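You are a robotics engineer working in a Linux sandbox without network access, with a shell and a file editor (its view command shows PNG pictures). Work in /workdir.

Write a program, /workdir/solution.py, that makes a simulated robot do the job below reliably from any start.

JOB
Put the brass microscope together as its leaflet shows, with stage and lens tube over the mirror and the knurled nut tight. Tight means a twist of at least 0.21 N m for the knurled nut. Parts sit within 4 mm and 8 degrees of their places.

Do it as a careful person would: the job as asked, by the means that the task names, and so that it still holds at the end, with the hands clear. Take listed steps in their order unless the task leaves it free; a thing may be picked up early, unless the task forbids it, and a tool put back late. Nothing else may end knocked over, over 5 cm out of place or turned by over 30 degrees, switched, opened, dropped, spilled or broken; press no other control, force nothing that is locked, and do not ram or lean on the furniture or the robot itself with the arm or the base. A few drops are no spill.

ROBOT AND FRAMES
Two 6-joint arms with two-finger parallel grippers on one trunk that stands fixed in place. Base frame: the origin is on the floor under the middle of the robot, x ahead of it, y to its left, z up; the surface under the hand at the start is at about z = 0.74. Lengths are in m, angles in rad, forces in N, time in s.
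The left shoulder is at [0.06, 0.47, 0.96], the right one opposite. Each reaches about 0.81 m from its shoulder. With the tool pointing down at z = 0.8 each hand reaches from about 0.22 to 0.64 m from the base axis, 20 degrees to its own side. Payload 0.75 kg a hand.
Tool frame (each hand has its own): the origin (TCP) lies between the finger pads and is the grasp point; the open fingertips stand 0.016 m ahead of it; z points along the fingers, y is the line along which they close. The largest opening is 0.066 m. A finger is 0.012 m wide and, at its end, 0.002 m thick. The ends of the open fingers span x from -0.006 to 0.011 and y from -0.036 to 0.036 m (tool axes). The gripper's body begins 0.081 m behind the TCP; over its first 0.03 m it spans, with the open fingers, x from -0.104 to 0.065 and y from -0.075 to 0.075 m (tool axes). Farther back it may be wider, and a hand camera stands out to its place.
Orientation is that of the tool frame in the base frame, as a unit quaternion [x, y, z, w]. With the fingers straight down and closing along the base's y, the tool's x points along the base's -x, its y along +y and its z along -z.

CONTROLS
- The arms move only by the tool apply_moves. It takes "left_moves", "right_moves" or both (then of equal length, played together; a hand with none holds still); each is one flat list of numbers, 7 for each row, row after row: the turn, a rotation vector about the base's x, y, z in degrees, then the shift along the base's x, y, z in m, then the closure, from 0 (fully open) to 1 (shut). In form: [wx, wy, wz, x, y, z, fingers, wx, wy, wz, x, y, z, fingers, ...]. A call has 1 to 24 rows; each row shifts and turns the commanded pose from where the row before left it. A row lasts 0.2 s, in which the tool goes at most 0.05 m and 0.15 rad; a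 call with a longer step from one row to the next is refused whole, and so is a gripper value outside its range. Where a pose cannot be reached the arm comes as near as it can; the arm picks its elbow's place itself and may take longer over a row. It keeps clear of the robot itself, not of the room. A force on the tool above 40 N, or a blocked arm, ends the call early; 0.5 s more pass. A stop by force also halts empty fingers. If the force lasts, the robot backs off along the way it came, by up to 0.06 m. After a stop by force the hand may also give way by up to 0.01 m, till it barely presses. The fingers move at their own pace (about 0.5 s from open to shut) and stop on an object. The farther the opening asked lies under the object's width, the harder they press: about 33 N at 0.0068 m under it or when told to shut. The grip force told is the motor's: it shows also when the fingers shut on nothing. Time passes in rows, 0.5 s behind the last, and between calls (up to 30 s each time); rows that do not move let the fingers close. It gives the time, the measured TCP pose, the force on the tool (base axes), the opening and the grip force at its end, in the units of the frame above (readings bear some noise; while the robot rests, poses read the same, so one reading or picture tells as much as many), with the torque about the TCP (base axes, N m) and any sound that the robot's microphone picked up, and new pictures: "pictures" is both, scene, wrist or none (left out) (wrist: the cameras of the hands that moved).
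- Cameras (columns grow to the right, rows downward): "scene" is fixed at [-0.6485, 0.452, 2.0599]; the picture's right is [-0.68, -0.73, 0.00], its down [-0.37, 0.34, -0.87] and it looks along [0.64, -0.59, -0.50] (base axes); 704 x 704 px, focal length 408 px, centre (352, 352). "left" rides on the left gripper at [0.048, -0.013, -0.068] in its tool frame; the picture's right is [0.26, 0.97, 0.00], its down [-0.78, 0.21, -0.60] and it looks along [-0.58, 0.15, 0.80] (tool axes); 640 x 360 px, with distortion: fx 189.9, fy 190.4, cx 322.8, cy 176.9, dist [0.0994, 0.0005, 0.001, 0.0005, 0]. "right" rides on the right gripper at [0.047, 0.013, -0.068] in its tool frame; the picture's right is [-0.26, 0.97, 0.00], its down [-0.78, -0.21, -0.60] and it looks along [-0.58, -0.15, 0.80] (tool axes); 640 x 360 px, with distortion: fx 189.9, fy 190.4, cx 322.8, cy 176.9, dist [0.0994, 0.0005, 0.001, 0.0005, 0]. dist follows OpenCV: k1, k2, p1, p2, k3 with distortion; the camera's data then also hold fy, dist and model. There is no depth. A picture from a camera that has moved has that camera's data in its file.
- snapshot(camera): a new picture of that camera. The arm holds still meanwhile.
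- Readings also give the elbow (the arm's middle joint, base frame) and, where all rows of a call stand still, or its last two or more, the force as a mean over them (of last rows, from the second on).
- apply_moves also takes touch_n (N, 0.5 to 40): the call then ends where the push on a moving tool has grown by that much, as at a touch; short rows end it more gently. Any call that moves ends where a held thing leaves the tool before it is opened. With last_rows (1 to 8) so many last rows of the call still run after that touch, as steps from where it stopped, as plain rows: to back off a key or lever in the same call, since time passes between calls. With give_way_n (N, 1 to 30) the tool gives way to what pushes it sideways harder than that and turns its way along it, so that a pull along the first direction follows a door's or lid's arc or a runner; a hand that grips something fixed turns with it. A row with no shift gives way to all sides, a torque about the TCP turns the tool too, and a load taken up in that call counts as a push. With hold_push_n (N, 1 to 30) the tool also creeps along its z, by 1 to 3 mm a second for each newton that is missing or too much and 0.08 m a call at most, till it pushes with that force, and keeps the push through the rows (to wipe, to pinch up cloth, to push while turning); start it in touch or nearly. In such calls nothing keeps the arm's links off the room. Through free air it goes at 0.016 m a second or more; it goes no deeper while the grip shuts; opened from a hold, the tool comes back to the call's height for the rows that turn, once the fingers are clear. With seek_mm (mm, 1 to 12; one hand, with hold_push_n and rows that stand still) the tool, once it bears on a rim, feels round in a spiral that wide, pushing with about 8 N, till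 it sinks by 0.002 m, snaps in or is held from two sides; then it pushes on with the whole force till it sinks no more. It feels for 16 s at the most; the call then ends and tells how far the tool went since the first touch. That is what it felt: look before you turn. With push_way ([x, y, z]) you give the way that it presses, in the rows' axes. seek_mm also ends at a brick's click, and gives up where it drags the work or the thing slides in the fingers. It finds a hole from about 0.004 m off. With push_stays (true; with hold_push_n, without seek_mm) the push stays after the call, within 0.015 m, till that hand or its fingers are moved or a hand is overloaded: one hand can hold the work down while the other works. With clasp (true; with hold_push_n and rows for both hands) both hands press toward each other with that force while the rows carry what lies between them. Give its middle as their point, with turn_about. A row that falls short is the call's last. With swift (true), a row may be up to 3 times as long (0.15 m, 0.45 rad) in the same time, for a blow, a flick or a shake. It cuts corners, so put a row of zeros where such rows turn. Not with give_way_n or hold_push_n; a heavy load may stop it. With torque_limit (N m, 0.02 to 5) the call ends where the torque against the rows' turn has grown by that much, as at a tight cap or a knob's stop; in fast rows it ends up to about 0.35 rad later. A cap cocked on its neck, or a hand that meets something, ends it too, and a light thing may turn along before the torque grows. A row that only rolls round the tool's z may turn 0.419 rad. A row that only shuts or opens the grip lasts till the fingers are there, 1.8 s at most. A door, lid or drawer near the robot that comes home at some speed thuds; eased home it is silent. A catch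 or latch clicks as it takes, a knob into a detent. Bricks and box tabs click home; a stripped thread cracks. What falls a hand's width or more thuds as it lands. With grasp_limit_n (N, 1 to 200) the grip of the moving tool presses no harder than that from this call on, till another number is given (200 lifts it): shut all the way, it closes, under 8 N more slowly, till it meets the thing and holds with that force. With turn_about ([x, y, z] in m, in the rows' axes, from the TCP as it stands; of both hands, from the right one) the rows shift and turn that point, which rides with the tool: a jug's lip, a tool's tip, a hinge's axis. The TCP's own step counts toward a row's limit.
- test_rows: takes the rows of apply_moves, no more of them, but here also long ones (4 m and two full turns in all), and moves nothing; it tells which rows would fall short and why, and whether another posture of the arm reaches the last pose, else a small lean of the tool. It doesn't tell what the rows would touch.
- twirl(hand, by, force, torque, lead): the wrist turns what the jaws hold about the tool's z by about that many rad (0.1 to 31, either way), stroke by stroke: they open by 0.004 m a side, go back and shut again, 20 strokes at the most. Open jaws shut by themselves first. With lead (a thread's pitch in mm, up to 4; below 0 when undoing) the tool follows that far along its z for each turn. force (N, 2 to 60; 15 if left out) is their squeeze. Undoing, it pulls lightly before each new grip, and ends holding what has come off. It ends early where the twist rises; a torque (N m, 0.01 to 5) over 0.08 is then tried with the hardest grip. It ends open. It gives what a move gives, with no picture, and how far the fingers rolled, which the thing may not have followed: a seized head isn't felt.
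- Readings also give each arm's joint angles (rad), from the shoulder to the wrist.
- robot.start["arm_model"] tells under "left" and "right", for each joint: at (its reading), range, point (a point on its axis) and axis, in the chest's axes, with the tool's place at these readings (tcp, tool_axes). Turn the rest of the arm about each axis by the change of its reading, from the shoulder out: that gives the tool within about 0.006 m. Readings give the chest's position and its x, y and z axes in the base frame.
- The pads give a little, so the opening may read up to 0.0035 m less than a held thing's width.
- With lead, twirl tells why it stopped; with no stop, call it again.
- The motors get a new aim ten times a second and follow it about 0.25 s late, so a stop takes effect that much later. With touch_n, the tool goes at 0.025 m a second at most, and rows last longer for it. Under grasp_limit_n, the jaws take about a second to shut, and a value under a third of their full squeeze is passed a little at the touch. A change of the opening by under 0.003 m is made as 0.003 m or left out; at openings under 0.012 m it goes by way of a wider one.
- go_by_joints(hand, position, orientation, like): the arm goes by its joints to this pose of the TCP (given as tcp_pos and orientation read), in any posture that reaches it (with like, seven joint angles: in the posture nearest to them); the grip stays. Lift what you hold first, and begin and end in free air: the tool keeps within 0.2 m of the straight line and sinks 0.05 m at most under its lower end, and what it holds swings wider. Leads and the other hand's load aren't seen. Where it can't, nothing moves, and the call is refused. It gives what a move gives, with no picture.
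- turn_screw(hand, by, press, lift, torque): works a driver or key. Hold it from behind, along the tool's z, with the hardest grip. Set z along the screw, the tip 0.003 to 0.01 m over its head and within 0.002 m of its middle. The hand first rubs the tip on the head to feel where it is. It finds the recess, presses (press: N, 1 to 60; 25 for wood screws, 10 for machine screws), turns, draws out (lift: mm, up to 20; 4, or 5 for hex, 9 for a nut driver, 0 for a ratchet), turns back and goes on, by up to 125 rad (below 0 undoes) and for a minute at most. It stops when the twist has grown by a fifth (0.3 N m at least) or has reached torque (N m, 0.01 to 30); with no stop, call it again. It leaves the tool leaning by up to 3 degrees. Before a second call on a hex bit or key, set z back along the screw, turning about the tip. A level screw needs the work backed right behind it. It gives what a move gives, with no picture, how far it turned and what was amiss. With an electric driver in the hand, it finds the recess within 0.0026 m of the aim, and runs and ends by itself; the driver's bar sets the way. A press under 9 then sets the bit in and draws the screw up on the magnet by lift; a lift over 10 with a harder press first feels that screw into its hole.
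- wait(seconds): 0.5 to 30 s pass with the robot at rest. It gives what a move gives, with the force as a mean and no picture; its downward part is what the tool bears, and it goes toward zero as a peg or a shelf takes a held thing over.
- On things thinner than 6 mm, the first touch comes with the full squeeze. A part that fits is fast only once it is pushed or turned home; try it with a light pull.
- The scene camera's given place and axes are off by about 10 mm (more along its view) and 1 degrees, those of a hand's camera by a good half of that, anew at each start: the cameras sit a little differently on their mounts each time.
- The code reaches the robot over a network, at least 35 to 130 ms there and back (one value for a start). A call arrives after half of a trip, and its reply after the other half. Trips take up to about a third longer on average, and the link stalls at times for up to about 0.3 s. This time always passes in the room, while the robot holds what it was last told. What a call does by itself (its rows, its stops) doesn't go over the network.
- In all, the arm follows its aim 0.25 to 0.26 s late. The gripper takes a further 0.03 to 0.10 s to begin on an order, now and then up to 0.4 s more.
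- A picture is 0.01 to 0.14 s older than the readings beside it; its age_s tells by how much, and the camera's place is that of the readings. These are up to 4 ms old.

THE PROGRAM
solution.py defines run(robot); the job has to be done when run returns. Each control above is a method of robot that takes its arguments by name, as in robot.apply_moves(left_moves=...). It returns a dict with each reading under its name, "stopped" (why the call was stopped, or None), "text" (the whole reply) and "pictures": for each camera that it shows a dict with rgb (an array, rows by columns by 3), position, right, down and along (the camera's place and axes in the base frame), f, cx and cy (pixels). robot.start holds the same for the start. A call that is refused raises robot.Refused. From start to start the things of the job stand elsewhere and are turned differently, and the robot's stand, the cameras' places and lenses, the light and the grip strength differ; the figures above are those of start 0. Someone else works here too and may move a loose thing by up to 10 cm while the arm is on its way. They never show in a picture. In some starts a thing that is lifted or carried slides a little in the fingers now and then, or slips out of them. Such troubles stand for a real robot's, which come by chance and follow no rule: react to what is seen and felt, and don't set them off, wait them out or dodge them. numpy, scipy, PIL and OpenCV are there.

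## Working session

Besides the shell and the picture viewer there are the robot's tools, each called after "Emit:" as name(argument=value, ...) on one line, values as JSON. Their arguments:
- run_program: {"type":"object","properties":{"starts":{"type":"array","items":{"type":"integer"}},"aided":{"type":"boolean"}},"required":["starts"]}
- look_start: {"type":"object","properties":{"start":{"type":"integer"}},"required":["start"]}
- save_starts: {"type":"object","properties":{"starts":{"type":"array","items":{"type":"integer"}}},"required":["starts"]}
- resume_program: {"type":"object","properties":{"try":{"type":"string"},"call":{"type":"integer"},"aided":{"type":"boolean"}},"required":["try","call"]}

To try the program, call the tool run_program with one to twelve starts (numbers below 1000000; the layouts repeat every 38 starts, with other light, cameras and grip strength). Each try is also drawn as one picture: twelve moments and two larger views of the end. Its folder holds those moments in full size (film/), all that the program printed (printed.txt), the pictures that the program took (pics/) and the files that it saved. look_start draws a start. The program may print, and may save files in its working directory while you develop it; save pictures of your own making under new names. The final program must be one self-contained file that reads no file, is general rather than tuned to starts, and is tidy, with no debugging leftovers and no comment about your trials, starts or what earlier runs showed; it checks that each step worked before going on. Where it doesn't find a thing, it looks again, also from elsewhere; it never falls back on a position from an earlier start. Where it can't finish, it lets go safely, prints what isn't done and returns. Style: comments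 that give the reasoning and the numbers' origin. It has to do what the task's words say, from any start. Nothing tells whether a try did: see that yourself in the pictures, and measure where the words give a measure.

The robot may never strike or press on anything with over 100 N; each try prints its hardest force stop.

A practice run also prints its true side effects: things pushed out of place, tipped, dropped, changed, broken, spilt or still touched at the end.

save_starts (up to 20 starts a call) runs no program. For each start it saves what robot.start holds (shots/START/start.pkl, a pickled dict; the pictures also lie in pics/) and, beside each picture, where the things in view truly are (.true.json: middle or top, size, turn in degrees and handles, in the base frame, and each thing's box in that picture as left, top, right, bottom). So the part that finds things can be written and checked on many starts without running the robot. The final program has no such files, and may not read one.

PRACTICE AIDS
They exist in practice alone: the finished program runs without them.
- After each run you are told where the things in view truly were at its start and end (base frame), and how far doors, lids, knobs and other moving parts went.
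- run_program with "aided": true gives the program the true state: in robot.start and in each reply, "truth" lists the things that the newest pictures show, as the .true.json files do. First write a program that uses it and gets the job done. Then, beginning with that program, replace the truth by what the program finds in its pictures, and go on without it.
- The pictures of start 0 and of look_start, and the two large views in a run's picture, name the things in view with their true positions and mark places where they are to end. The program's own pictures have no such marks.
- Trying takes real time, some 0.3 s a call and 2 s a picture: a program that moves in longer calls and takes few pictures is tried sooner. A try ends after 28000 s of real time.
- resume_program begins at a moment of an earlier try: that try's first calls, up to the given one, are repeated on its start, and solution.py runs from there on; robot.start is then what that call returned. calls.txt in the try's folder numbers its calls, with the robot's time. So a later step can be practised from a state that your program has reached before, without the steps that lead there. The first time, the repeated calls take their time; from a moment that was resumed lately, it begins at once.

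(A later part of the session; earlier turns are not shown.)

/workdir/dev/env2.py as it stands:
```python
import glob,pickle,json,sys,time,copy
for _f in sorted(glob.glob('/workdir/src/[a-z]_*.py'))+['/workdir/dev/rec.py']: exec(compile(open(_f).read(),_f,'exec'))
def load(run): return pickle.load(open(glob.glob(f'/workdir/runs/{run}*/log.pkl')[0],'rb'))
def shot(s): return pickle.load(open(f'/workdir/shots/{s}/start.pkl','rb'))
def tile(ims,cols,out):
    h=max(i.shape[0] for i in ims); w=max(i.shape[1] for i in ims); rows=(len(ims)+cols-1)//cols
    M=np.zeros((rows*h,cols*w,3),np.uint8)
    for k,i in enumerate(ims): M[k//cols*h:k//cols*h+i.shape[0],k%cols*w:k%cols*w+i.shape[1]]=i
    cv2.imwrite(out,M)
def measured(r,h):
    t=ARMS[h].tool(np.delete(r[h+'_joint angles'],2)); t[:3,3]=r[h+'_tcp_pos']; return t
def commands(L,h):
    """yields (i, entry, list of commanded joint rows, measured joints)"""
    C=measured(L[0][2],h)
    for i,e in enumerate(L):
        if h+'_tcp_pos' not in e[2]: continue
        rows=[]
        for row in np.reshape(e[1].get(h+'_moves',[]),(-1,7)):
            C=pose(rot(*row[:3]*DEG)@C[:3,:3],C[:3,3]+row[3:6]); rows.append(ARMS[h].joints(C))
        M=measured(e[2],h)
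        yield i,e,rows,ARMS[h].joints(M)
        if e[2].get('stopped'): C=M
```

```bash
cd /workdir; cat src/f_belief.py src/g_hand.py
```

```text
# ------------------------------------------------------------------ belief
# The tool truly lies some degrees and millimetres from where the motors read it.
# Nearly all of that is a fixed offset in each joint and in the camera's mount;
# what is left (the "slack") changes as the posture does.
JOINT_DOUBT = np.array([1.1, 0.7, 0.8, 2.5, 1.8, 2.2]) * DEG
MOUNT_DOUBT = spread(0.5 * DEG, np.array([3.5, 3.5, 8]) * MM)
SLACK = spread(0.22 * DEG, 1.0 * MM)
SLACK_MEMORY = 2.0  # rad of joint travel


class Belief:
    """Where everything is, as one extended Kalman filter.

    Each frame hangs on a parent: the room (None), an arm, a tool or the foot. So
    a picture of any known thing also corrects the arm that took it."""

    def __init__(self):
        self.parent, self.local, self.slot = {}, {}, {}
        self.covariance = np.zeros((0, 0))
        self.read, self.offset = {}, {}
        for side in SIDES:
            self.offset[side] = np.zeros(6)
            self.reserve(side + " arm", np.diag(JOINT_DOUBT ** 2))
            self.add(side, side + " arm", np.eye(4), SLACK)
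            self.add(side + " camera", side, mount(side), MOUNT_DOUBT)

    def reserve(self, name, covariance):
        if name not in self.slot:
            self.slot[name] = slice(len(self.covariance), len(self.covariance) + 6)
            self.covariance = np.pad(self.covariance, (0, 6))
        slot = self.slot[name]
        self.covariance[slot] = self.covariance[:, slot] = 0
        self.covariance[slot, slot] = covariance

    def add(self, name, parent, local, covariance):
        self.parent[name], self.local[name] = parent, local
        self.reserve(name, covariance)

    def forget(self, name):
        self.parent.pop(name, None)

    def things(self):
        return [name for name in PARTS if name in self.parent]

    def loosen(self, name, covariance):
        self.covariance[self.slot[name], self.slot[name]] += covariance

    def set_joints(self, side, joints):
        kept = np.exp(-norm(joints - self.read.get(side, joints)) / SLACK_MEMORY)
        self.read[side] = joints
        self.local[side] = changed(np.eye(4), kept * change_from(np.eye(4), self.local[side]))
        self.covariance[self.slot[side]] *= kept
        self.covariance[:, self.slot[side]] *= kept
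        self.loosen(side, (1 - kept ** 2) * SLACK)

    def locate(self, name):
        """A frame's pose in the room, and how it changes with the filter's state."""
        slope = np.zeros((6, len(self.covariance)))
        if name is None:
            return np.eye(4), slope
        if name not in self.parent:
            side = name.split()[0]
            joints = self.read[side] + self.offset[side]
            slope[:, self.slot[name]] = ARMS[side].slopes(joints)
            return ARMS[side].tool(joints), slope
        place, slope = self.locate(self.parent[name])
        slope = carry_change(inv(self.local[name])) @ slope
        slope[:, self.slot[name]] += np.eye(6)
        return place @ self.local[name], slope

    def place(self, name):
        if name is None:
            return np.eye(4)
        if name not in self.parent:
            side = name.split()[0]
            return ARMS[side].tool(self.read[side] + self.offset[side])
        return self.place(self.parent[name]) @ self.local[name]

    def between(self, frame, name):
        """The pose of `name` in `frame`, and how it changes with the state."""
        (a, a_slope), (b, b_slope) = self.locate(frame), self.locate(name)
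        return inv(a) @ b, b_slope - carry_change(inv(b) @ a) @ a_slope

    def doubt(self, frame, name):
        slope = self.between(frame, name)[1]
        return slope @ self.covariance @ slope.T

    def hang(self, name, parent):
        """From now on the thing moves with this parent."""
        self.local[name], slope = self.between(parent, name)
        self.parent[name] = parent
        change = np.eye(len(self.covariance))
        change[self.slot[name]] = slope
        self.covariance = change @ self.covariance @ change.T

    def measure(self, frame, name, information, pull, noise=np.zeros((6, 6))):
        """Take in a measurement of `name` in `frame`; pull is the information times its difference from the belief."""
        slope = self.between(frame, name)[1]
        across = self.covariance @ slope.T
        gain = across @ np.linalg.inv(np.eye(6) + information @ (slope @ across + noise))
        self.covariance -= gain @ information @ across.T
        self.covariance = (self.covariance + self.covariance.T) / 2
        step = gain @ pull
        for side in SIDES:
            self.offset[side] = self.offset[side] + step[self.slot[side + " arm"]]
        for each in self.parent:
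            self.local[each] = changed(self.local[each], step[self.slot[each]])


# ------------------------------------------------------------------ moving
class Trouble(Exception):
    """A step didn't work out; `names` are the things whose places are now in doubt."""

    def __init__(self, what, *names):
        super().__init__(what)
        self.names = names


class Hand:
    """Moves one arm to true poses.

    The joints are soft (about 0.3 N for each millimetre at the tool) and have
    friction, so the command has to lead the tool. Quick moves leave an error of
    several millimetres. Near things the hand goes in short steps, each of which
    takes out most of the last one's error; that holds it to about a millimetre."""
    GAIN = 0.7
    MOST_LEAD = np.array([12, 12, 18]) * MM  # bounds the force on anything in the way to some 5 N
    HOIST = 1.5 * DEG  # the shoulder's friction: it needs this much more lead to rise than to sink

    def __init__(self, rig, side):
        self.rig, self.belief, self.side, self.arm = rig, rig.belief, side, ARMS[side]
        self.command = None
        self.astray = False  # a row fell short, so the robot's commanded pose isn't known
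        self.rising = False
        self.lag = 0.0  # how far the tool trails its command when it sinks freely
        self.closure = 0.0
        self.holds = None

    def read(self, reply):
        # The TCP's position is told more finely than the joints are.
        self.reading = self.arm.tool(np.delete(reply[self.side + "_joint angles"], 2))
        self.reading[:3, 3] = reply[self.side + "_tcp_pos"]
        self.joints = self.arm.joints(self.reading)
        self.gap = reply[self.side + "_finger_gap"]
        self.twist = self.reading[:3, 2] @ reply[self.side + "_ft_torque"]
        self.belief.set_joints(self.side, self.joints)
        if self.command is None or reply.get("stopped"):
            self.command, self.rising, self.astray = self.reading, False, False
        elif any(key.startswith(self.side) and "reach" in key for key in reply):
            self.command, self.astray = self.reading, True

    @property
    def place(self):
        return self.belief.place(self.side)

    def joints_for(self, tool):
        """What the motors read when the tool truly has this pose."""
        return self.arm.joints(tool @ inv(self.belief.local[self.side])) - self.belief.offset[self.side]

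    def hoisted(self, joints, part):
        return self.arm.tool(joints - np.multiply.outer(part, [0, self.HOIST, 0, 0, 0, 0]))

    def play(self, commands, rest=0, picture=False, **options):
        """Send commanded poses as rows, then `rest` rows that stand still."""
        commands = [*commands, *[commands[-1] if len(commands) else self.command] * rest]
        for first in range(0, len(commands), 24):
            tools = np.array([self.command, *commands[first:first + 24]])
            rows = difference(tools[:-1], tools[1:]) / np.repeat([DEG, 1], 3)
            rows = np.c_[rows, np.full(len(rows), self.closure)]
            self.command = tools[-1]
            shows = "wrist" if picture and first + 24 >= len(commands) else "none"
            reply = self.rig.call("apply_moves", **{self.side + "_moves": rows.ravel().tolist()}, pictures=shows, **options)
            if reply["stopped"] or self.astray:
                break
        if self.holds and self.gap < PARTS[self.holds].width - 5 * MM:
            raise Trouble(f"the {self.holds} slipped out of the fingers", self.holds)
        if reply["stopped"] and "torque_limit" not in options:
            raise Trouble(f"the {self.side} hand was stopped: {reply['stopped']}")
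        return reply

    def regain(self):
        """Give the robot a commanded pose that is known again; only for free air."""
        self.rig.call("go_by_joints", hand=self.side, position=self.reading[:3, 3].tolist(),
                      orientation=Rotation.from_matrix(self.reading[:3, :3]).as_quat().tolist(),
                      like=np.insert(self.joints, 2, 0).tolist())
        self.rising = self.astray = False

    def follow(self, way, pace=0.035):
        """Go quickly through these closely spaced joint positions, `pace` metres a row."""
        if self.astray:
            self.regain()
        steps = difference(self.arm.tool(way[:-1]), self.arm.tool(way[1:]))
        # A row may turn by 0.15 rad; the move starts and ends gently.
        rows = np.r_[0, np.cumsum(np.maximum(norm(steps[:, 3:]) / pace, norm(steps[:, :3]) / 0.115))]
        speed = np.r_[0.25, 0.6, np.ones(int(rows[-1])), 0.6, 0.25]
        marks = np.r_[0, np.cumsum(speed)] / speed.sum() * rows[-1]
        aims = np.array([np.interp(marks, rows, angles) for angles in way.T]).T
        # The present lead fades on the way, and the shoulder gets its own wherever it has to rise.
        lead = difference(self.arm.tool(aims[0]), self.command)
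        commands, hoist = [], 0.0
        for number, (before, aim) in enumerate(zip(aims, aims[1:]), 1):
            hoist = np.clip(hoist + np.clip((before[1] - aim[1]) / DEG, -0.34, 0.34), 0, 1)
            commands.append(moved(self.hoisted(aim, hoist), lead * max(0, 1 - number / 4)))
        self.rising, self.lag = hoist > 0.5, 0.0
        self.play(commands, rest=2)
        if self.astray:
            raise Trouble(f"the {self.side} arm didn't reach a pose on its way")

    def step(self, aim, onward, gain=GAIN, most_lead=MOST_LEAD, push=None):
        """Move the command on from one true pose to the next, and towards `aim` by a part of the error there.

        With `push`, the height isn't steered: the command lies that much lower than free sinking needs."""
        aim, onward = self.joints_for(np.array([aim, onward]))
        before = self.reading
        lead = difference(self.hoisted(aim, self.rising), self.command) + gain * difference(before, self.arm.tool(aim))
        goal = self.arm.tool(onward)
        climb = (goal - before)[2, 3]
        self.rising = push is None and climb > (-1.5 * MM if self.rising else 4 * MM)
        lead[:3] *= min(1, 5 * DEG / norm(lead[:3] + 1e-9))
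        lead[3:] = np.clip(lead[3:], -most_lead, most_lead)
        if push is not None:
            lead[5] = -climb - self.lag - push
        self.play(straight(self.command, moved(self.hoisted(onward, self.rising), lead), 5 * MM, 1.5 * DEG)[1:])
        if push is None and (before - self.reading)[2, 3] > 2.5 * MM:
            self.lag += 0.6 * ((self.reading - self.command)[2, 3] - self.lag)

    def steer(self, goal, tolerance=1.2 * MM, point=(0, 0, 0), stride=10 * MM, tries=8, **options):
        """Straight to a true pose nearby, till `point` of the tool's frame is within `tolerance` sideways."""
        way = straight(self.place, goal, stride, 10 * DEG)
        for aim, onward in zip(way, way[1:]):
            self.step(aim, onward, **options)
        for _ in range(tries):
            off = apply(goal, point) - apply(self.place, point)
            # Friction in the shoulder makes the height the least exact, and the hardest to win back.
            if max(norm(off[:2]), -off[2] / 1.5, off[2] / 3.5, norm(difference(self.place, goal)[:3]) / 12) < tolerance:
                break
            self.step(goal, goal, **options)
        return apply(self.place, point) - apply(goal, point)

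    def rise(self, height):
        """Straight up, slowly at first while the fingers may still be next to something."""
        start = self.place
        marks = [0, *np.arange(5 * MM, min(height, 20 * MM), 7 * MM), *np.arange(30 * MM, height, 20 * MM), height]
        for low, high in zip(marks, marks[1:]):
            self.step(raised(start, low), raised(start, high))
        for _ in range(4):
            if (self.place - start)[2, 3] > height - 5 * MM:
                break
            self.step(raised(start, height), raised(start, height))

    def roll(self, angle, per_row=0.3, **options):
        """Turn about the tool's own axis."""
        angles = np.linspace(0, angle, 2 + int(abs(angle) / per_row))[1:]
        return self.play(self.command @ about(2, angles), **options)

    def set_gap(self, gap, **options):
        self.closure = float(np.clip(1 - gap / FULL_GAP, 0, 1))
        self.play([], rest=2, **options)


class Rig:
    """The robot, and what is believed about it and the parts."""

    def __init__(self, robot):
        self.robot = robot
        self.belief = Belief()
        self.hands = {side: Hand(self, side) for side in SIDES}
        for hand in self.hands.values():
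            hand.read(robot.start)

    def call(self, name, **arguments):
        reply = getattr(self.robot, name)(**arguments)
        for hand in self.hands.values():
            hand.read(reply)
        return reply

    def picture(self, hand):
        view = View(hand.play([], rest=1, picture=True)["pictures"][hand.side])
        view.side, view.joints, view.gap = hand.side, hand.joints, round(hand.gap / MM)
        return view

    def fit(self, view, name, extra=np.zeros((6, 6))):
        """Look for a thing's edges near where it is believed to be."""
        belief, camera = self.belief, view.side + " camera"
        tool = inv(belief.local[camera])
        held = belief.parent[name] == view.side
        view.hidden[:] = 0 if held else cv2.dilate(view.cover(fingers(view.gap), tool), np.ones((7, 7), np.uint8))
        from_room = inv(belief.place(camera))
        others = [(PARTS[other].solids, from_room @ belief.place(other)) for other in belief.things() if other != name]
        if held:
            others.append((fingers(view.gap), tool))
        covariance = 1.5 * belief.doubt(camera, name) + spread(0.3 * DEG, 0.5 * MM) + extra
        return Fit(view, PARTS[name].solids, from_room @ belief.place(name), covariance, others)

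    def take_in(self, view, name, fit):
        # What the model's own errors leave open, more so along the line of sight.
        sight = inv(fit.place)[:3, 3]
        noise = spread(0.25 * DEG, 0.15 * MM)
        noise[3:, 3:] += np.outer(sight, sight) * 0.003 ** 2
        self.belief.measure(view.side + " camera", name, fit.information, fit.pull, noise)
```

```bash
cd /workdir; cat src/h_plan.py; cat dev/plansim.py
```

```text
# ------------------------------------------------------------------ planning
CELL = 4 * MM
CORNER = np.array([0.12, -0.52])  # of the part of the table that the hands can reach
CELLS = np.array([190, 280])
TURNS = about(2, np.arange(24) * 15 * DEG)
HOVER = 45 * MM  # over a thing before it is taken, and after it is left
ABOVE_ENTRY = 25 * MM
SPARE = 16 * MM  # the fingers open this much wider than a part
# Costs are in units of about one radian of lean.
EXTRA_MOVE, IN_THE_WAY = 2.5, 4.0


def cells_of(points):
    """The index of each point's cell in a map of the table."""
    index = np.clip(np.rint((points[..., :2] - CORNER) / CELL), 0, CELLS - 1).astype(int)
    return index[..., 0], index[..., 1]


def distance_map(points):
    empty = np.ones(CELLS, bool)
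    empty[cells_of(points)] = False
    return ndimage.distance_transform_edt(empty) * CELL if len(points) else np.ones(CELLS)


def aimed(lean, heading):
    """The tool pointing down with its x to this heading, the wrist leaning that way."""
    return rot(z=heading) @ rot(y=lean) @ rot(x=np.pi)


def lean_of(tools):
    return np.arccos(np.clip(-tools[..., 2, 2], -1, 1))


@functools.lru_cache
def grips(name):
    """The tool's poses in the part's frame at which only the pads touch the part."""
    part = PARTS[name]
    tools = [pose(aimed(lean * DEG, side), part.pinch) @ shift(*(0, 0, part.depth) - FINGERTIP)
             for side in part.sides for lean in range(-135, 140, 5)]
    return np.array([tool for tool in tools if PALM.distance(part.points, tool).min() > 3 * MM
                     and jaws(round(part.width / MM)).distance(part.points, tool).min() > -1.5 * MM])


class Stop:
    """One end of a move: the part's place, the hand's way down to it, and the loose parts in that way."""

    def __init__(self, cost=np.inf, place=None, sweep=(), blockers=()):
        self.cost, self.place, self.sweep, self.blockers = cost, place, list(sweep), set(blockers)


class Move:
    """One hand takes a thing by `grip` and leaves it on the "table", in the "block" or at its "seat"."""

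    def __init__(self, name, hand, grip, start, end, onto):
        self.name, self.hand, self.grip, self.start, self.end, self.onto = name, hand, grip, start, end, onto
        self.cost = start.cost + end.cost
        self.blockers = start.blockers | end.blockers


class Scene:
    """The things at given places, for trying moves out.

    clutter: points on everything that isn't part of the kit. table: the map of the
    cells that are known to be bare table or to lie under a part."""

    def __init__(self, hands, places, loose, clutter, table):
        self.hands, self.places, self.loose, self.clutter, self.table = hands, places, set(loose), clutter, table
        self.clouds = {name: apply(place, PARTS[name].points) for name, place in places.items()}
        self.clouds["clutter"] = clutter

    def but(self, **places):
        return Scene(self.hands, {**self.places, **places}, self.loose, self.clutter, self.table)

    def gaps(self, body, place, skip=()):
        """The distance to the table and to each thing nearby."""
        gaps = {"table": apply(place, body.corners)[:, 2].min() - TABLE}
        middle = apply(place, body.middle)
        for name, cloud in self.clouds.items():
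            if name not in skip:
                offset = cloud - middle
                near = cloud[np.einsum("ij,ij->i", offset, offset) < (body.radius + 20 * MM) ** 2]
                if len(near):
                    gaps[name] = body.distance(near, place).min()
        return gaps

    def bodies(self, hand, joints, gap):
        """The arm's bodies with their places, and the least distance that each should keep."""
        frames = hand.arm.frames(joints + hand.belief.offset[hand.side])
        return [(PALM, frames[-1], 7 * MM), (jaws(round(gap / MM)), frames[-1], 1.5 * MM), (FOREARM, frames[3], 7 * MM)]

    def clearance(self, hand, joints, gap, carried=None):
        """The least distance that the arm, and a part (name, pose in the tool) with it, keep from anything."""
        bodies = [(body, place) for body, place, _ in self.bodies(hand, joints, gap)]
        if carried:
            bodies.append((PARTS[carried[0]].body, bodies[0][1] @ carried[1]))
        return min(min(self.gaps(body, place, carried[:1] if carried else ()).values()) for body, place in bodies)

    def way(self, hand, goal, gap, carried=None):
        """Joint positions that lead to `goal`: up, across and down, no higher than it takes."""
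        ends = np.array([hand.joints, goal])
        wanted = min(20 * MM, *[self.clearance(hand, end, gap, carried) - 2 * MM for end in ends])
        heights = hand.arm.tool(ends)[:, 2, 3]
        best = (-np.inf, None)
        for level in [0, *np.arange(heights.max(), 1.12, 0.03)]:
            up, down = (hand.arm.lifted(end, np.linspace(0, max(0, level - z), 6)) for end, z in zip(ends, heights))
            corners = np.vstack([up, down[::-1]])
            way = np.vstack([np.linspace(a, b, 2 + int(np.abs(b - a).max() / 0.02)) for a, b in zip(corners, corners[1:])])
            # About every 2 cm that the palm's farthest corner goes.
            steps = difference(hand.arm.tool(way[:-1]), hand.arm.tool(way[1:]))
            gone = np.cumsum(norm(steps[:, 3:]) + 0.15 * norm(steps[:, :3])) // 0.02
            least = np.inf
            for joints in way[1:][np.diff(gone, prepend=0) > 0]:
                least = min(least, self.clearance(hand, joints, gap, carried))
                if least < best[0]:
                    break
            if least > best[0]:
                best = (least, way)
            if least >= wanted:
                break
        if best[0] < min(wanted, 3 * MM) - 3 * MM:
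            raise Trouble(f"the {hand.side} hand has no free way")
        return best[1]

    def strain(self, hand, tools, rise):
        """The cost of tool poses that are reached from `rise` above; infinite beyond the arm's reach."""
        joints = hand.joints_for(np.stack([tools, raised(tools, rise)]))
        room = hand.arm.room(joints).min(0)
        wrist = tools[..., :3, 3] - Arm.HAND * tools[..., :3, 2]
        # The palm would lie on the table, or the wrist come near the robot's mast.
        cramped = (wrist[..., 2] < TABLE + 0.1) | (norm(wrist[..., :2]) < 0.2)
        # A leaning wrist gives way under a push. Of the two ways to lean, the camera sees more from below.
        cost = lean_of(tools) ** 2 + 0.3 * np.maximum(0, tools[..., 2, 0]) + 0.04 * np.abs(joints[0, ..., 5])
        return np.where((room > 0.02) & ~cramped, cost + 3 * np.maximum(0, 0.3 - room), np.inf)

    def check(self, hand, name, grip, place, rise, cost):
        """The stop with the part at this place, if no more than loose parts are in the way."""
        part, sweep, hit = PARTS[name], [], set()
        for height in np.linspace(0, rise, 2 + int(rise / 0.05)):
            for body, at, margin in self.bodies(hand, hand.joints_for(raised(place @ grip, height)), part.width + SPARE):
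                gaps = self.gaps(body, at, [name])
                # The fingertips may brush the table, and whatever the part itself rests on.
                brush = 3.5 * MM * (margin < 2 * MM)
                hit |= {other for other, gap in gaps.items() if gap < margin - brush * (other not in self.loose)}
                sweep.append((body, at))
                if hit - self.loose:
                    return Stop()
            if not np.allclose(place[:3, 2:], self.places[name][:3, 2:], atol=2 * MM):
                gaps = self.gaps(part.body, raised(place, height), [name])
                hit |= {other for other in self.loose if gaps.get(other, 1) < 8 * MM}
                sweep.append((part.body, raised(place, height)))
        return Stop(cost + IN_THE_WAY * len(hit), place, sweep, hit)

    def stop(self, hand, name, grip, place, rise):
        """The best stop at this place; a round part may be taken from any side."""
        places = place @ TURNS if PARTS[name].round else place[None]
        costs, best = self.strain(hand, places @ grip, rise), Stop()
        for number in np.argsort(costs):
            if costs[number] >= best.cost:
                break
            best = min(best, self.check(hand, name, grip, places[number], rise, costs[number]), key=lambda s: s.cost)
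        return best

    def seat_of(self, name):
        return self.places["foot"] @ PARTS[name].seat

    def ends(self, name):
        """For each hand and grip: the stop where the part is, and the stop at its seat."""
        ends = []
        for hand in self.hands.values():
            for grip in grips(name):
                # The nut can only be turned with the tool along the screw.
                fits = name != "nut" or lean_of(grip) < 0.01
                ends.append((hand, grip, self.stop(hand, name, grip, self.places[name], HOVER),
                             self.stop(hand, name, grip, self.seat_of(name), PARTS[name].travel + ABOVE_ENTRY) if fits else Stop()))
        return ends

    def spots(self, name):
        """Places where the part can be left for a while: the poses, what they are on and their costs."""
        part = PARTS[name]
        spots = []
        if name == "mirror":
            spots += [(self.seat_of(name) @ turn, "seat", 0.5) for turn in TURNS]
            if "block" in self.places:
                spots += [(self.places["block"] @ PEG_HOLE @ turn, "block", 0.0) for turn in TURNS]
        taken = distance_map(np.vstack([cloud for other, cloud in self.clouds.items() if other != name]))
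        room = np.minimum(taken, ndimage.distance_transform_edt(self.table) * CELL)
        grid = CORNER + CELL * np.stack(np.meshgrid(*[np.arange(0, n, 7) for n in CELLS]), -1).reshape(-1, 2)
        grid = grid[room[cells_of(grid)] > 28 * MM]
        tilt = np.arccos(np.clip(self.places[name][2, 2], -1, 1))
        for rest in part.rests:
            # A part is only laid on its side as a step from upside down towards upright.
            if rest[2, 2] < 0.99 and np.arccos(rest[2, 2]) > tilt - 20 * DEG:
                continue
            for turn in TURNS[:1] if part.round and rest[2, 2] > 0.99 else TURNS:
                base = turn @ rest
                base[:2, 3] -= apply(base, part.pinch)[:2]
                outline = apply(base, part.points[::1 + len(part.points) // 40])[:, :2]
                free = room[cells_of(grid[:, None] + outline)].min(1)
                to_work = norm(grid - apply(self.places["foot"], (0.04, 0, 0))[:2])
                costs = (30 * np.maximum(0, 35 * MM - free) + norm(grid - self.places[name][:2, 3])
                         + 100 * part.height * np.maximum(0, 0.17 - to_work))
                spots += [(shift(*at) @ base, "table", cost) for at, cost in zip(grid[free > 16 * MM], costs[free > 16 * MM])]
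        return spots

    def relay(self, name, ends, keep_clear=(), must_lead_on=True):
        """The best move to a spot from which the part can go on to its seat; None if there is none."""
        part, spots = PARTS[name], self.spots(name)
        if not spots:
            return None
        places, own = np.array([spot[0] for spot in spots]), np.array([spot[2] for spot in spots])
        spins = TURNS[::2] if part.round else TURNS[:1]
        costs = np.full((2, len(ends), len(spots)), np.inf)
        for number, (hand, grip, *stops) in enumerate(ends):
            if min(stop.cost for stop in stops) < np.inf:
                strain = self.strain(hand, places[:, None] @ (spins @ grip), HOVER).min(1)
                costs[:, number] = [strain + stop.cost for stop in stops]
        # Without a next move in sight, it helps to bring the part nearer to upright.
        aimless = 12 + 6 * np.arccos(np.clip(places[:, 2, 2], -1, 1)) + np.where(must_lead_on, np.inf, 0)
        hopes = own + costs[0].min(0) + np.minimum(costs[1].min(0), aimless)
        best, least, tried = None, np.inf, 0
        for spot in np.argsort(hopes):
            if hopes[spot] >= least - 0.05 or tried > 60:
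                break
            points = apply(places[spot], part.points)
            if any(body.distance(points, at).min() < 20 * MM for body, at in keep_clear):
                continue
            tried += 1
            legs = []
            for leg in (0, 1):
                moves = [Move(name, hand, grip, stops[leg], self.stop(hand, name, grip, places[spot], HOVER), spots[spot][1])
                         for hand, grip, *stops in (ends[number] for number in np.argsort(costs[leg, :, spot])[:5])]
                legs.append(min(moves, key=lambda move: move.cost))
            total = own[spot] + legs[0].cost + min(legs[1].cost, aimless[spot])
            if total < least:
                best, least = legs[0], total
        if best:
            best.cost = least + EXTRA_MOVE
        return best

    def plan(self, name):
        """The first move of the cheapest way to bring a part to its seat, or None."""
        ends = self.ends(name)
        best = min((Move(name, *end, "seat") for end in ends), key=lambda move: move.cost)
        if best.cost > EXTRA_MOVE + 0.3:
            best = min(best, self.relay(name, ends, must_lead_on=best.cost < np.inf) or best, key=lambda move: move.cost)
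        return best if best.cost < np.inf else None

    def unblocked(self, move, keep_clear=(), depth=3):
        """The move itself, or first the one that takes a loose part out of its way."""
        if move is None or not move.blockers:
            return move
        if depth == 0:
            return None
        keep_clear = [*keep_clear, *move.start.sweep, *move.end.sweep]
        moves = [self.relay(name, self.ends(name), keep_clear, must_lead_on=False) for name in sorted(move.blockers)]
        best = min(filter(None, moves), key=lambda each: (len(each.blockers), each.cost), default=None)
        return self.unblocked(best, keep_clear, depth - 1)

    def nut_room(self, foot):
        """The joint room of the better hand, with the tool upright over the post of a foot at these places."""
        tools = foot[..., None, :, :] @ PARTS["nut"].seat @ TURNS[::6] @ grips("nut")[lean_of(grips("nut")).argmin()]
        return np.max([hand.arm.room(hand.joints_for(raised(tools, 0.04))).max(-1) for hand in self.hands.values()], 0)

    def slide(self, goal):
        """The best way to slide the foot to this place by its post."""
        start, best = self.places["foot"], None
        way = straight(start, goal, 0.02, 12 * DEG)
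        for hand in self.hands.values():
            costs = self.strain(hand, way[[0, -1], None] @ grips("foot"), 2 * HOVER).sum(0)
            for number in np.argsort(costs)[:6]:
                if costs[number] < (best.cost if best else np.inf):
                    grip = grips("foot")[number]
                    stops = [self.check(hand, "foot", grip, place, 2 * HOVER, 0) for place in way]
                    if all(stop.cost < np.inf for stop in stops):
                        blockers = set().union(*[stop.blockers for stop in stops])
                        end = Stop(costs[number] + IN_THE_WAY * len(blockers), goal, sum([stop.sweep for stop in stops], []), blockers)
                        best = min(best or Move("foot", hand, grip, Stop(), end, "table"),
                                   Move("foot", hand, grip, Stop(0, start), end, "table"), key=lambda move: move.cost)
        return best

    def plan_foot(self, with_mirror):
        """Where the foot should stand: the move that slides it there, or None if it stands well.

        Far from both shoulders the tool can't stand upright over the post, as the nut needs it to."""
        start = self.places["foot"]
        steps = np.arange(-0.2, 0.21, 0.02)
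        goals = np.array([moved(start, np.array([0, 0, turn * DEG, x, y, 0])) for x in steps for y in steps
                          for turn in (0, -15, 15, -30, 30, 45)])
        room = self.nut_room(goals)
        goals, room = goals[room > 0.17], room[room > 0.17]
        whole = difference(np.broadcast_to(start, goals.shape), goals)
        outline = PARTS["foot"].points[PARTS["foot"].points[:, 2] < 12 * MM][::4]
        ways = np.stack([apply(moved(start, by * part), outline) for by in whole for part in np.linspace(0.2, 1, 5)])
        swept = cells_of(ways.reshape(len(goals), -1, 3))
        costs = 6 * norm(whole[:, 3:]) + 0.5 * np.abs(whole[:, 2]) + 8 * np.maximum(0, 0.3 - room)
        costs += np.where(norm(whole) > 1e-6, EXTRA_MOVE / 2, 0)
        costs[~self.table[swept].all(1)] = np.inf
        in_the_way = np.zeros(len(goals))
        for name, cloud in self.clouds.items():
            if name in self.loose or name in ("block", "clutter"):
                distances = distance_map(cloud)
                limit = min(12 * MM, distances[cells_of(apply(start, outline))].min() - 1 * MM)
                in_the_way += np.where(distances[swept].min(1) < limit, IN_THE_WAY if name in self.loose else np.inf, 0)
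        hopes = costs + in_the_way
        if with_mirror:
            hopes += self.mirror_hopes(goals)
        best, least = None, np.inf
        for number in np.argsort(hopes)[:25]:
            if hopes[number] >= least - 0.3:
                break
            move = self.slide(goals[number]) if norm(whole[number]) > 1e-6 else "stay"
            if move:
                total = costs[number] + (0 if move == "stay" else move.cost)
                if with_mirror and total < least:
                    # Parts that the foot pushes aside will have been moved by then.
                    gone = {name: shift(z=-1) for name in (() if move == "stay" else move.blockers)}
                    mirror = self.but(foot=goals[number], **gone).plan("mirror")
                    total += mirror.cost if mirror else 50
                if total < least:
                    best, least = move, total
        if best is None:
            raise Trouble("there is no place for the foot where a hand can turn the nut")
        return None if best == "stay" else best

    def mirror_hopes(self, feet):
        """Roughly what the mirror's move costs for a foot at each of these places."""
        seats, hopes = feet @ PARTS["mirror"].seat, np.full(len(feet), EXTRA_MOVE + 2.0)
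        for hand in self.hands.values():
            for grip in grips("mirror"):
                # Only a wrist that leans well away from the post clears it.
                if grip[0, 2] < -0.45:
                    taking = self.strain(hand, self.places["mirror"] @ grip, HOVER)
                    hopes = np.minimum(hopes, taking + self.strain(hand, seats @ grip, HOVER))
        return hopes
exec(open('/workdir/dev/env2.py').read())
def truth_of(s):
    T={}
    for c in ('scene','left','right'):
        for t in json.load(open(f'/workdir/shots/{s}/pics/000_{c}.true.json'))['things']: T[t['name']]=t
    return T
class Fake:
    def __init__(s,start): s.start=start
def world(s):
    T=truth_of(s); P={n:true_pose(n,T[TN[n]]) for n in PARTS if TN[n] in T}
    if np.dot(P['block'][:3,0],P['mirror'][:3,3]-P['block'][:3,3])<0: P['block']=P['block']@about(2,np.pi)
    F=P['foot']@shift(0.043)
    g=CORNER+CELL*np.stack(np.meshgrid(*[np.arange(n) for n in CELLS],indexing='ij'),-1)
    loc=apply(inv(F),np.dstack([g,np.full(g.shape[:2],TABLE)]))
    table=(loc[...,0]<0.235)&(loc[...,0]>-0.19)&(loc[...,1]>-0.285)&(loc[...,1]<0.37)
    cl=[apply(F,(-0.2-0.36*z,y,z)) for y in np.arange(-0.21,0.22,0.01) for z in np.arange(0,0.27,0.01)]
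    cl+=[apply(F,(x,0.385,z)) for x in np.arange(-0.17,-0.04,0.01) for z in np.arange(0,0.15,0.01)]
    return P,np.array(cl),table
if __name__=='__main__':
  for s in map(int,sys.argv[1:]):
    t0=time.time(); rig=Rig(Fake(shot(s))); P,cl,table=world(s); loose=[n for n in ORDER if n in P and n!='mirror']; out=[]; done=[]; foot_ok=False
    try:
      for k in range(25):
        S=Scene(rig.hands,dict(P),[n for n in loose if n not in done],cl,table)
        m=None
        if not foot_ok:
            m=S.plan_foot(True)
            if m is None: foot_ok=True
        if m is None:
            n=next((n for n in ORDER if n in P and n not in done),None)
            if n is None: break
            m=S.plan(n)
            if m is None: out.append('NOPLAN '+n); done.append(n); P[n]=S.seat_of(n); continue
        want=m; m=S.unblocked(m)
        if m is None: out.append(f'BLOCKED {want.name} by {want.blockers}'); break
        d=difference(P[m.name],m.end.place); final=m.onto=='seat' and (PARTS[m.name].round or abs(difference(S.seat_of(m.name),m.end.place)[2])<0.01)
        out.append(f"{m.hand.side[0].upper()}:{m.name}{'' if final else '>'+m.onto}/{lean_of(m.end.place@m.grip)/DEG:.0f}{'^' if (m.end.place@m.grip)[2,0]>0.01 else ''}"+(f'({d[3]*100:.0f},{d[4]*100:.0f},{d[2]/DEG:.0f})' if m.name=='foot' else ''))
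        P[m.name]=m.end.place
        if m.name=='foot': foot_ok=True
        if final: done.append(m.name)
    except Trouble as e: out.append('TROUBLE '+str(e))
    print(s,f'{time.time()-t0:.0f}s',' '.join(out),flush=True)
```

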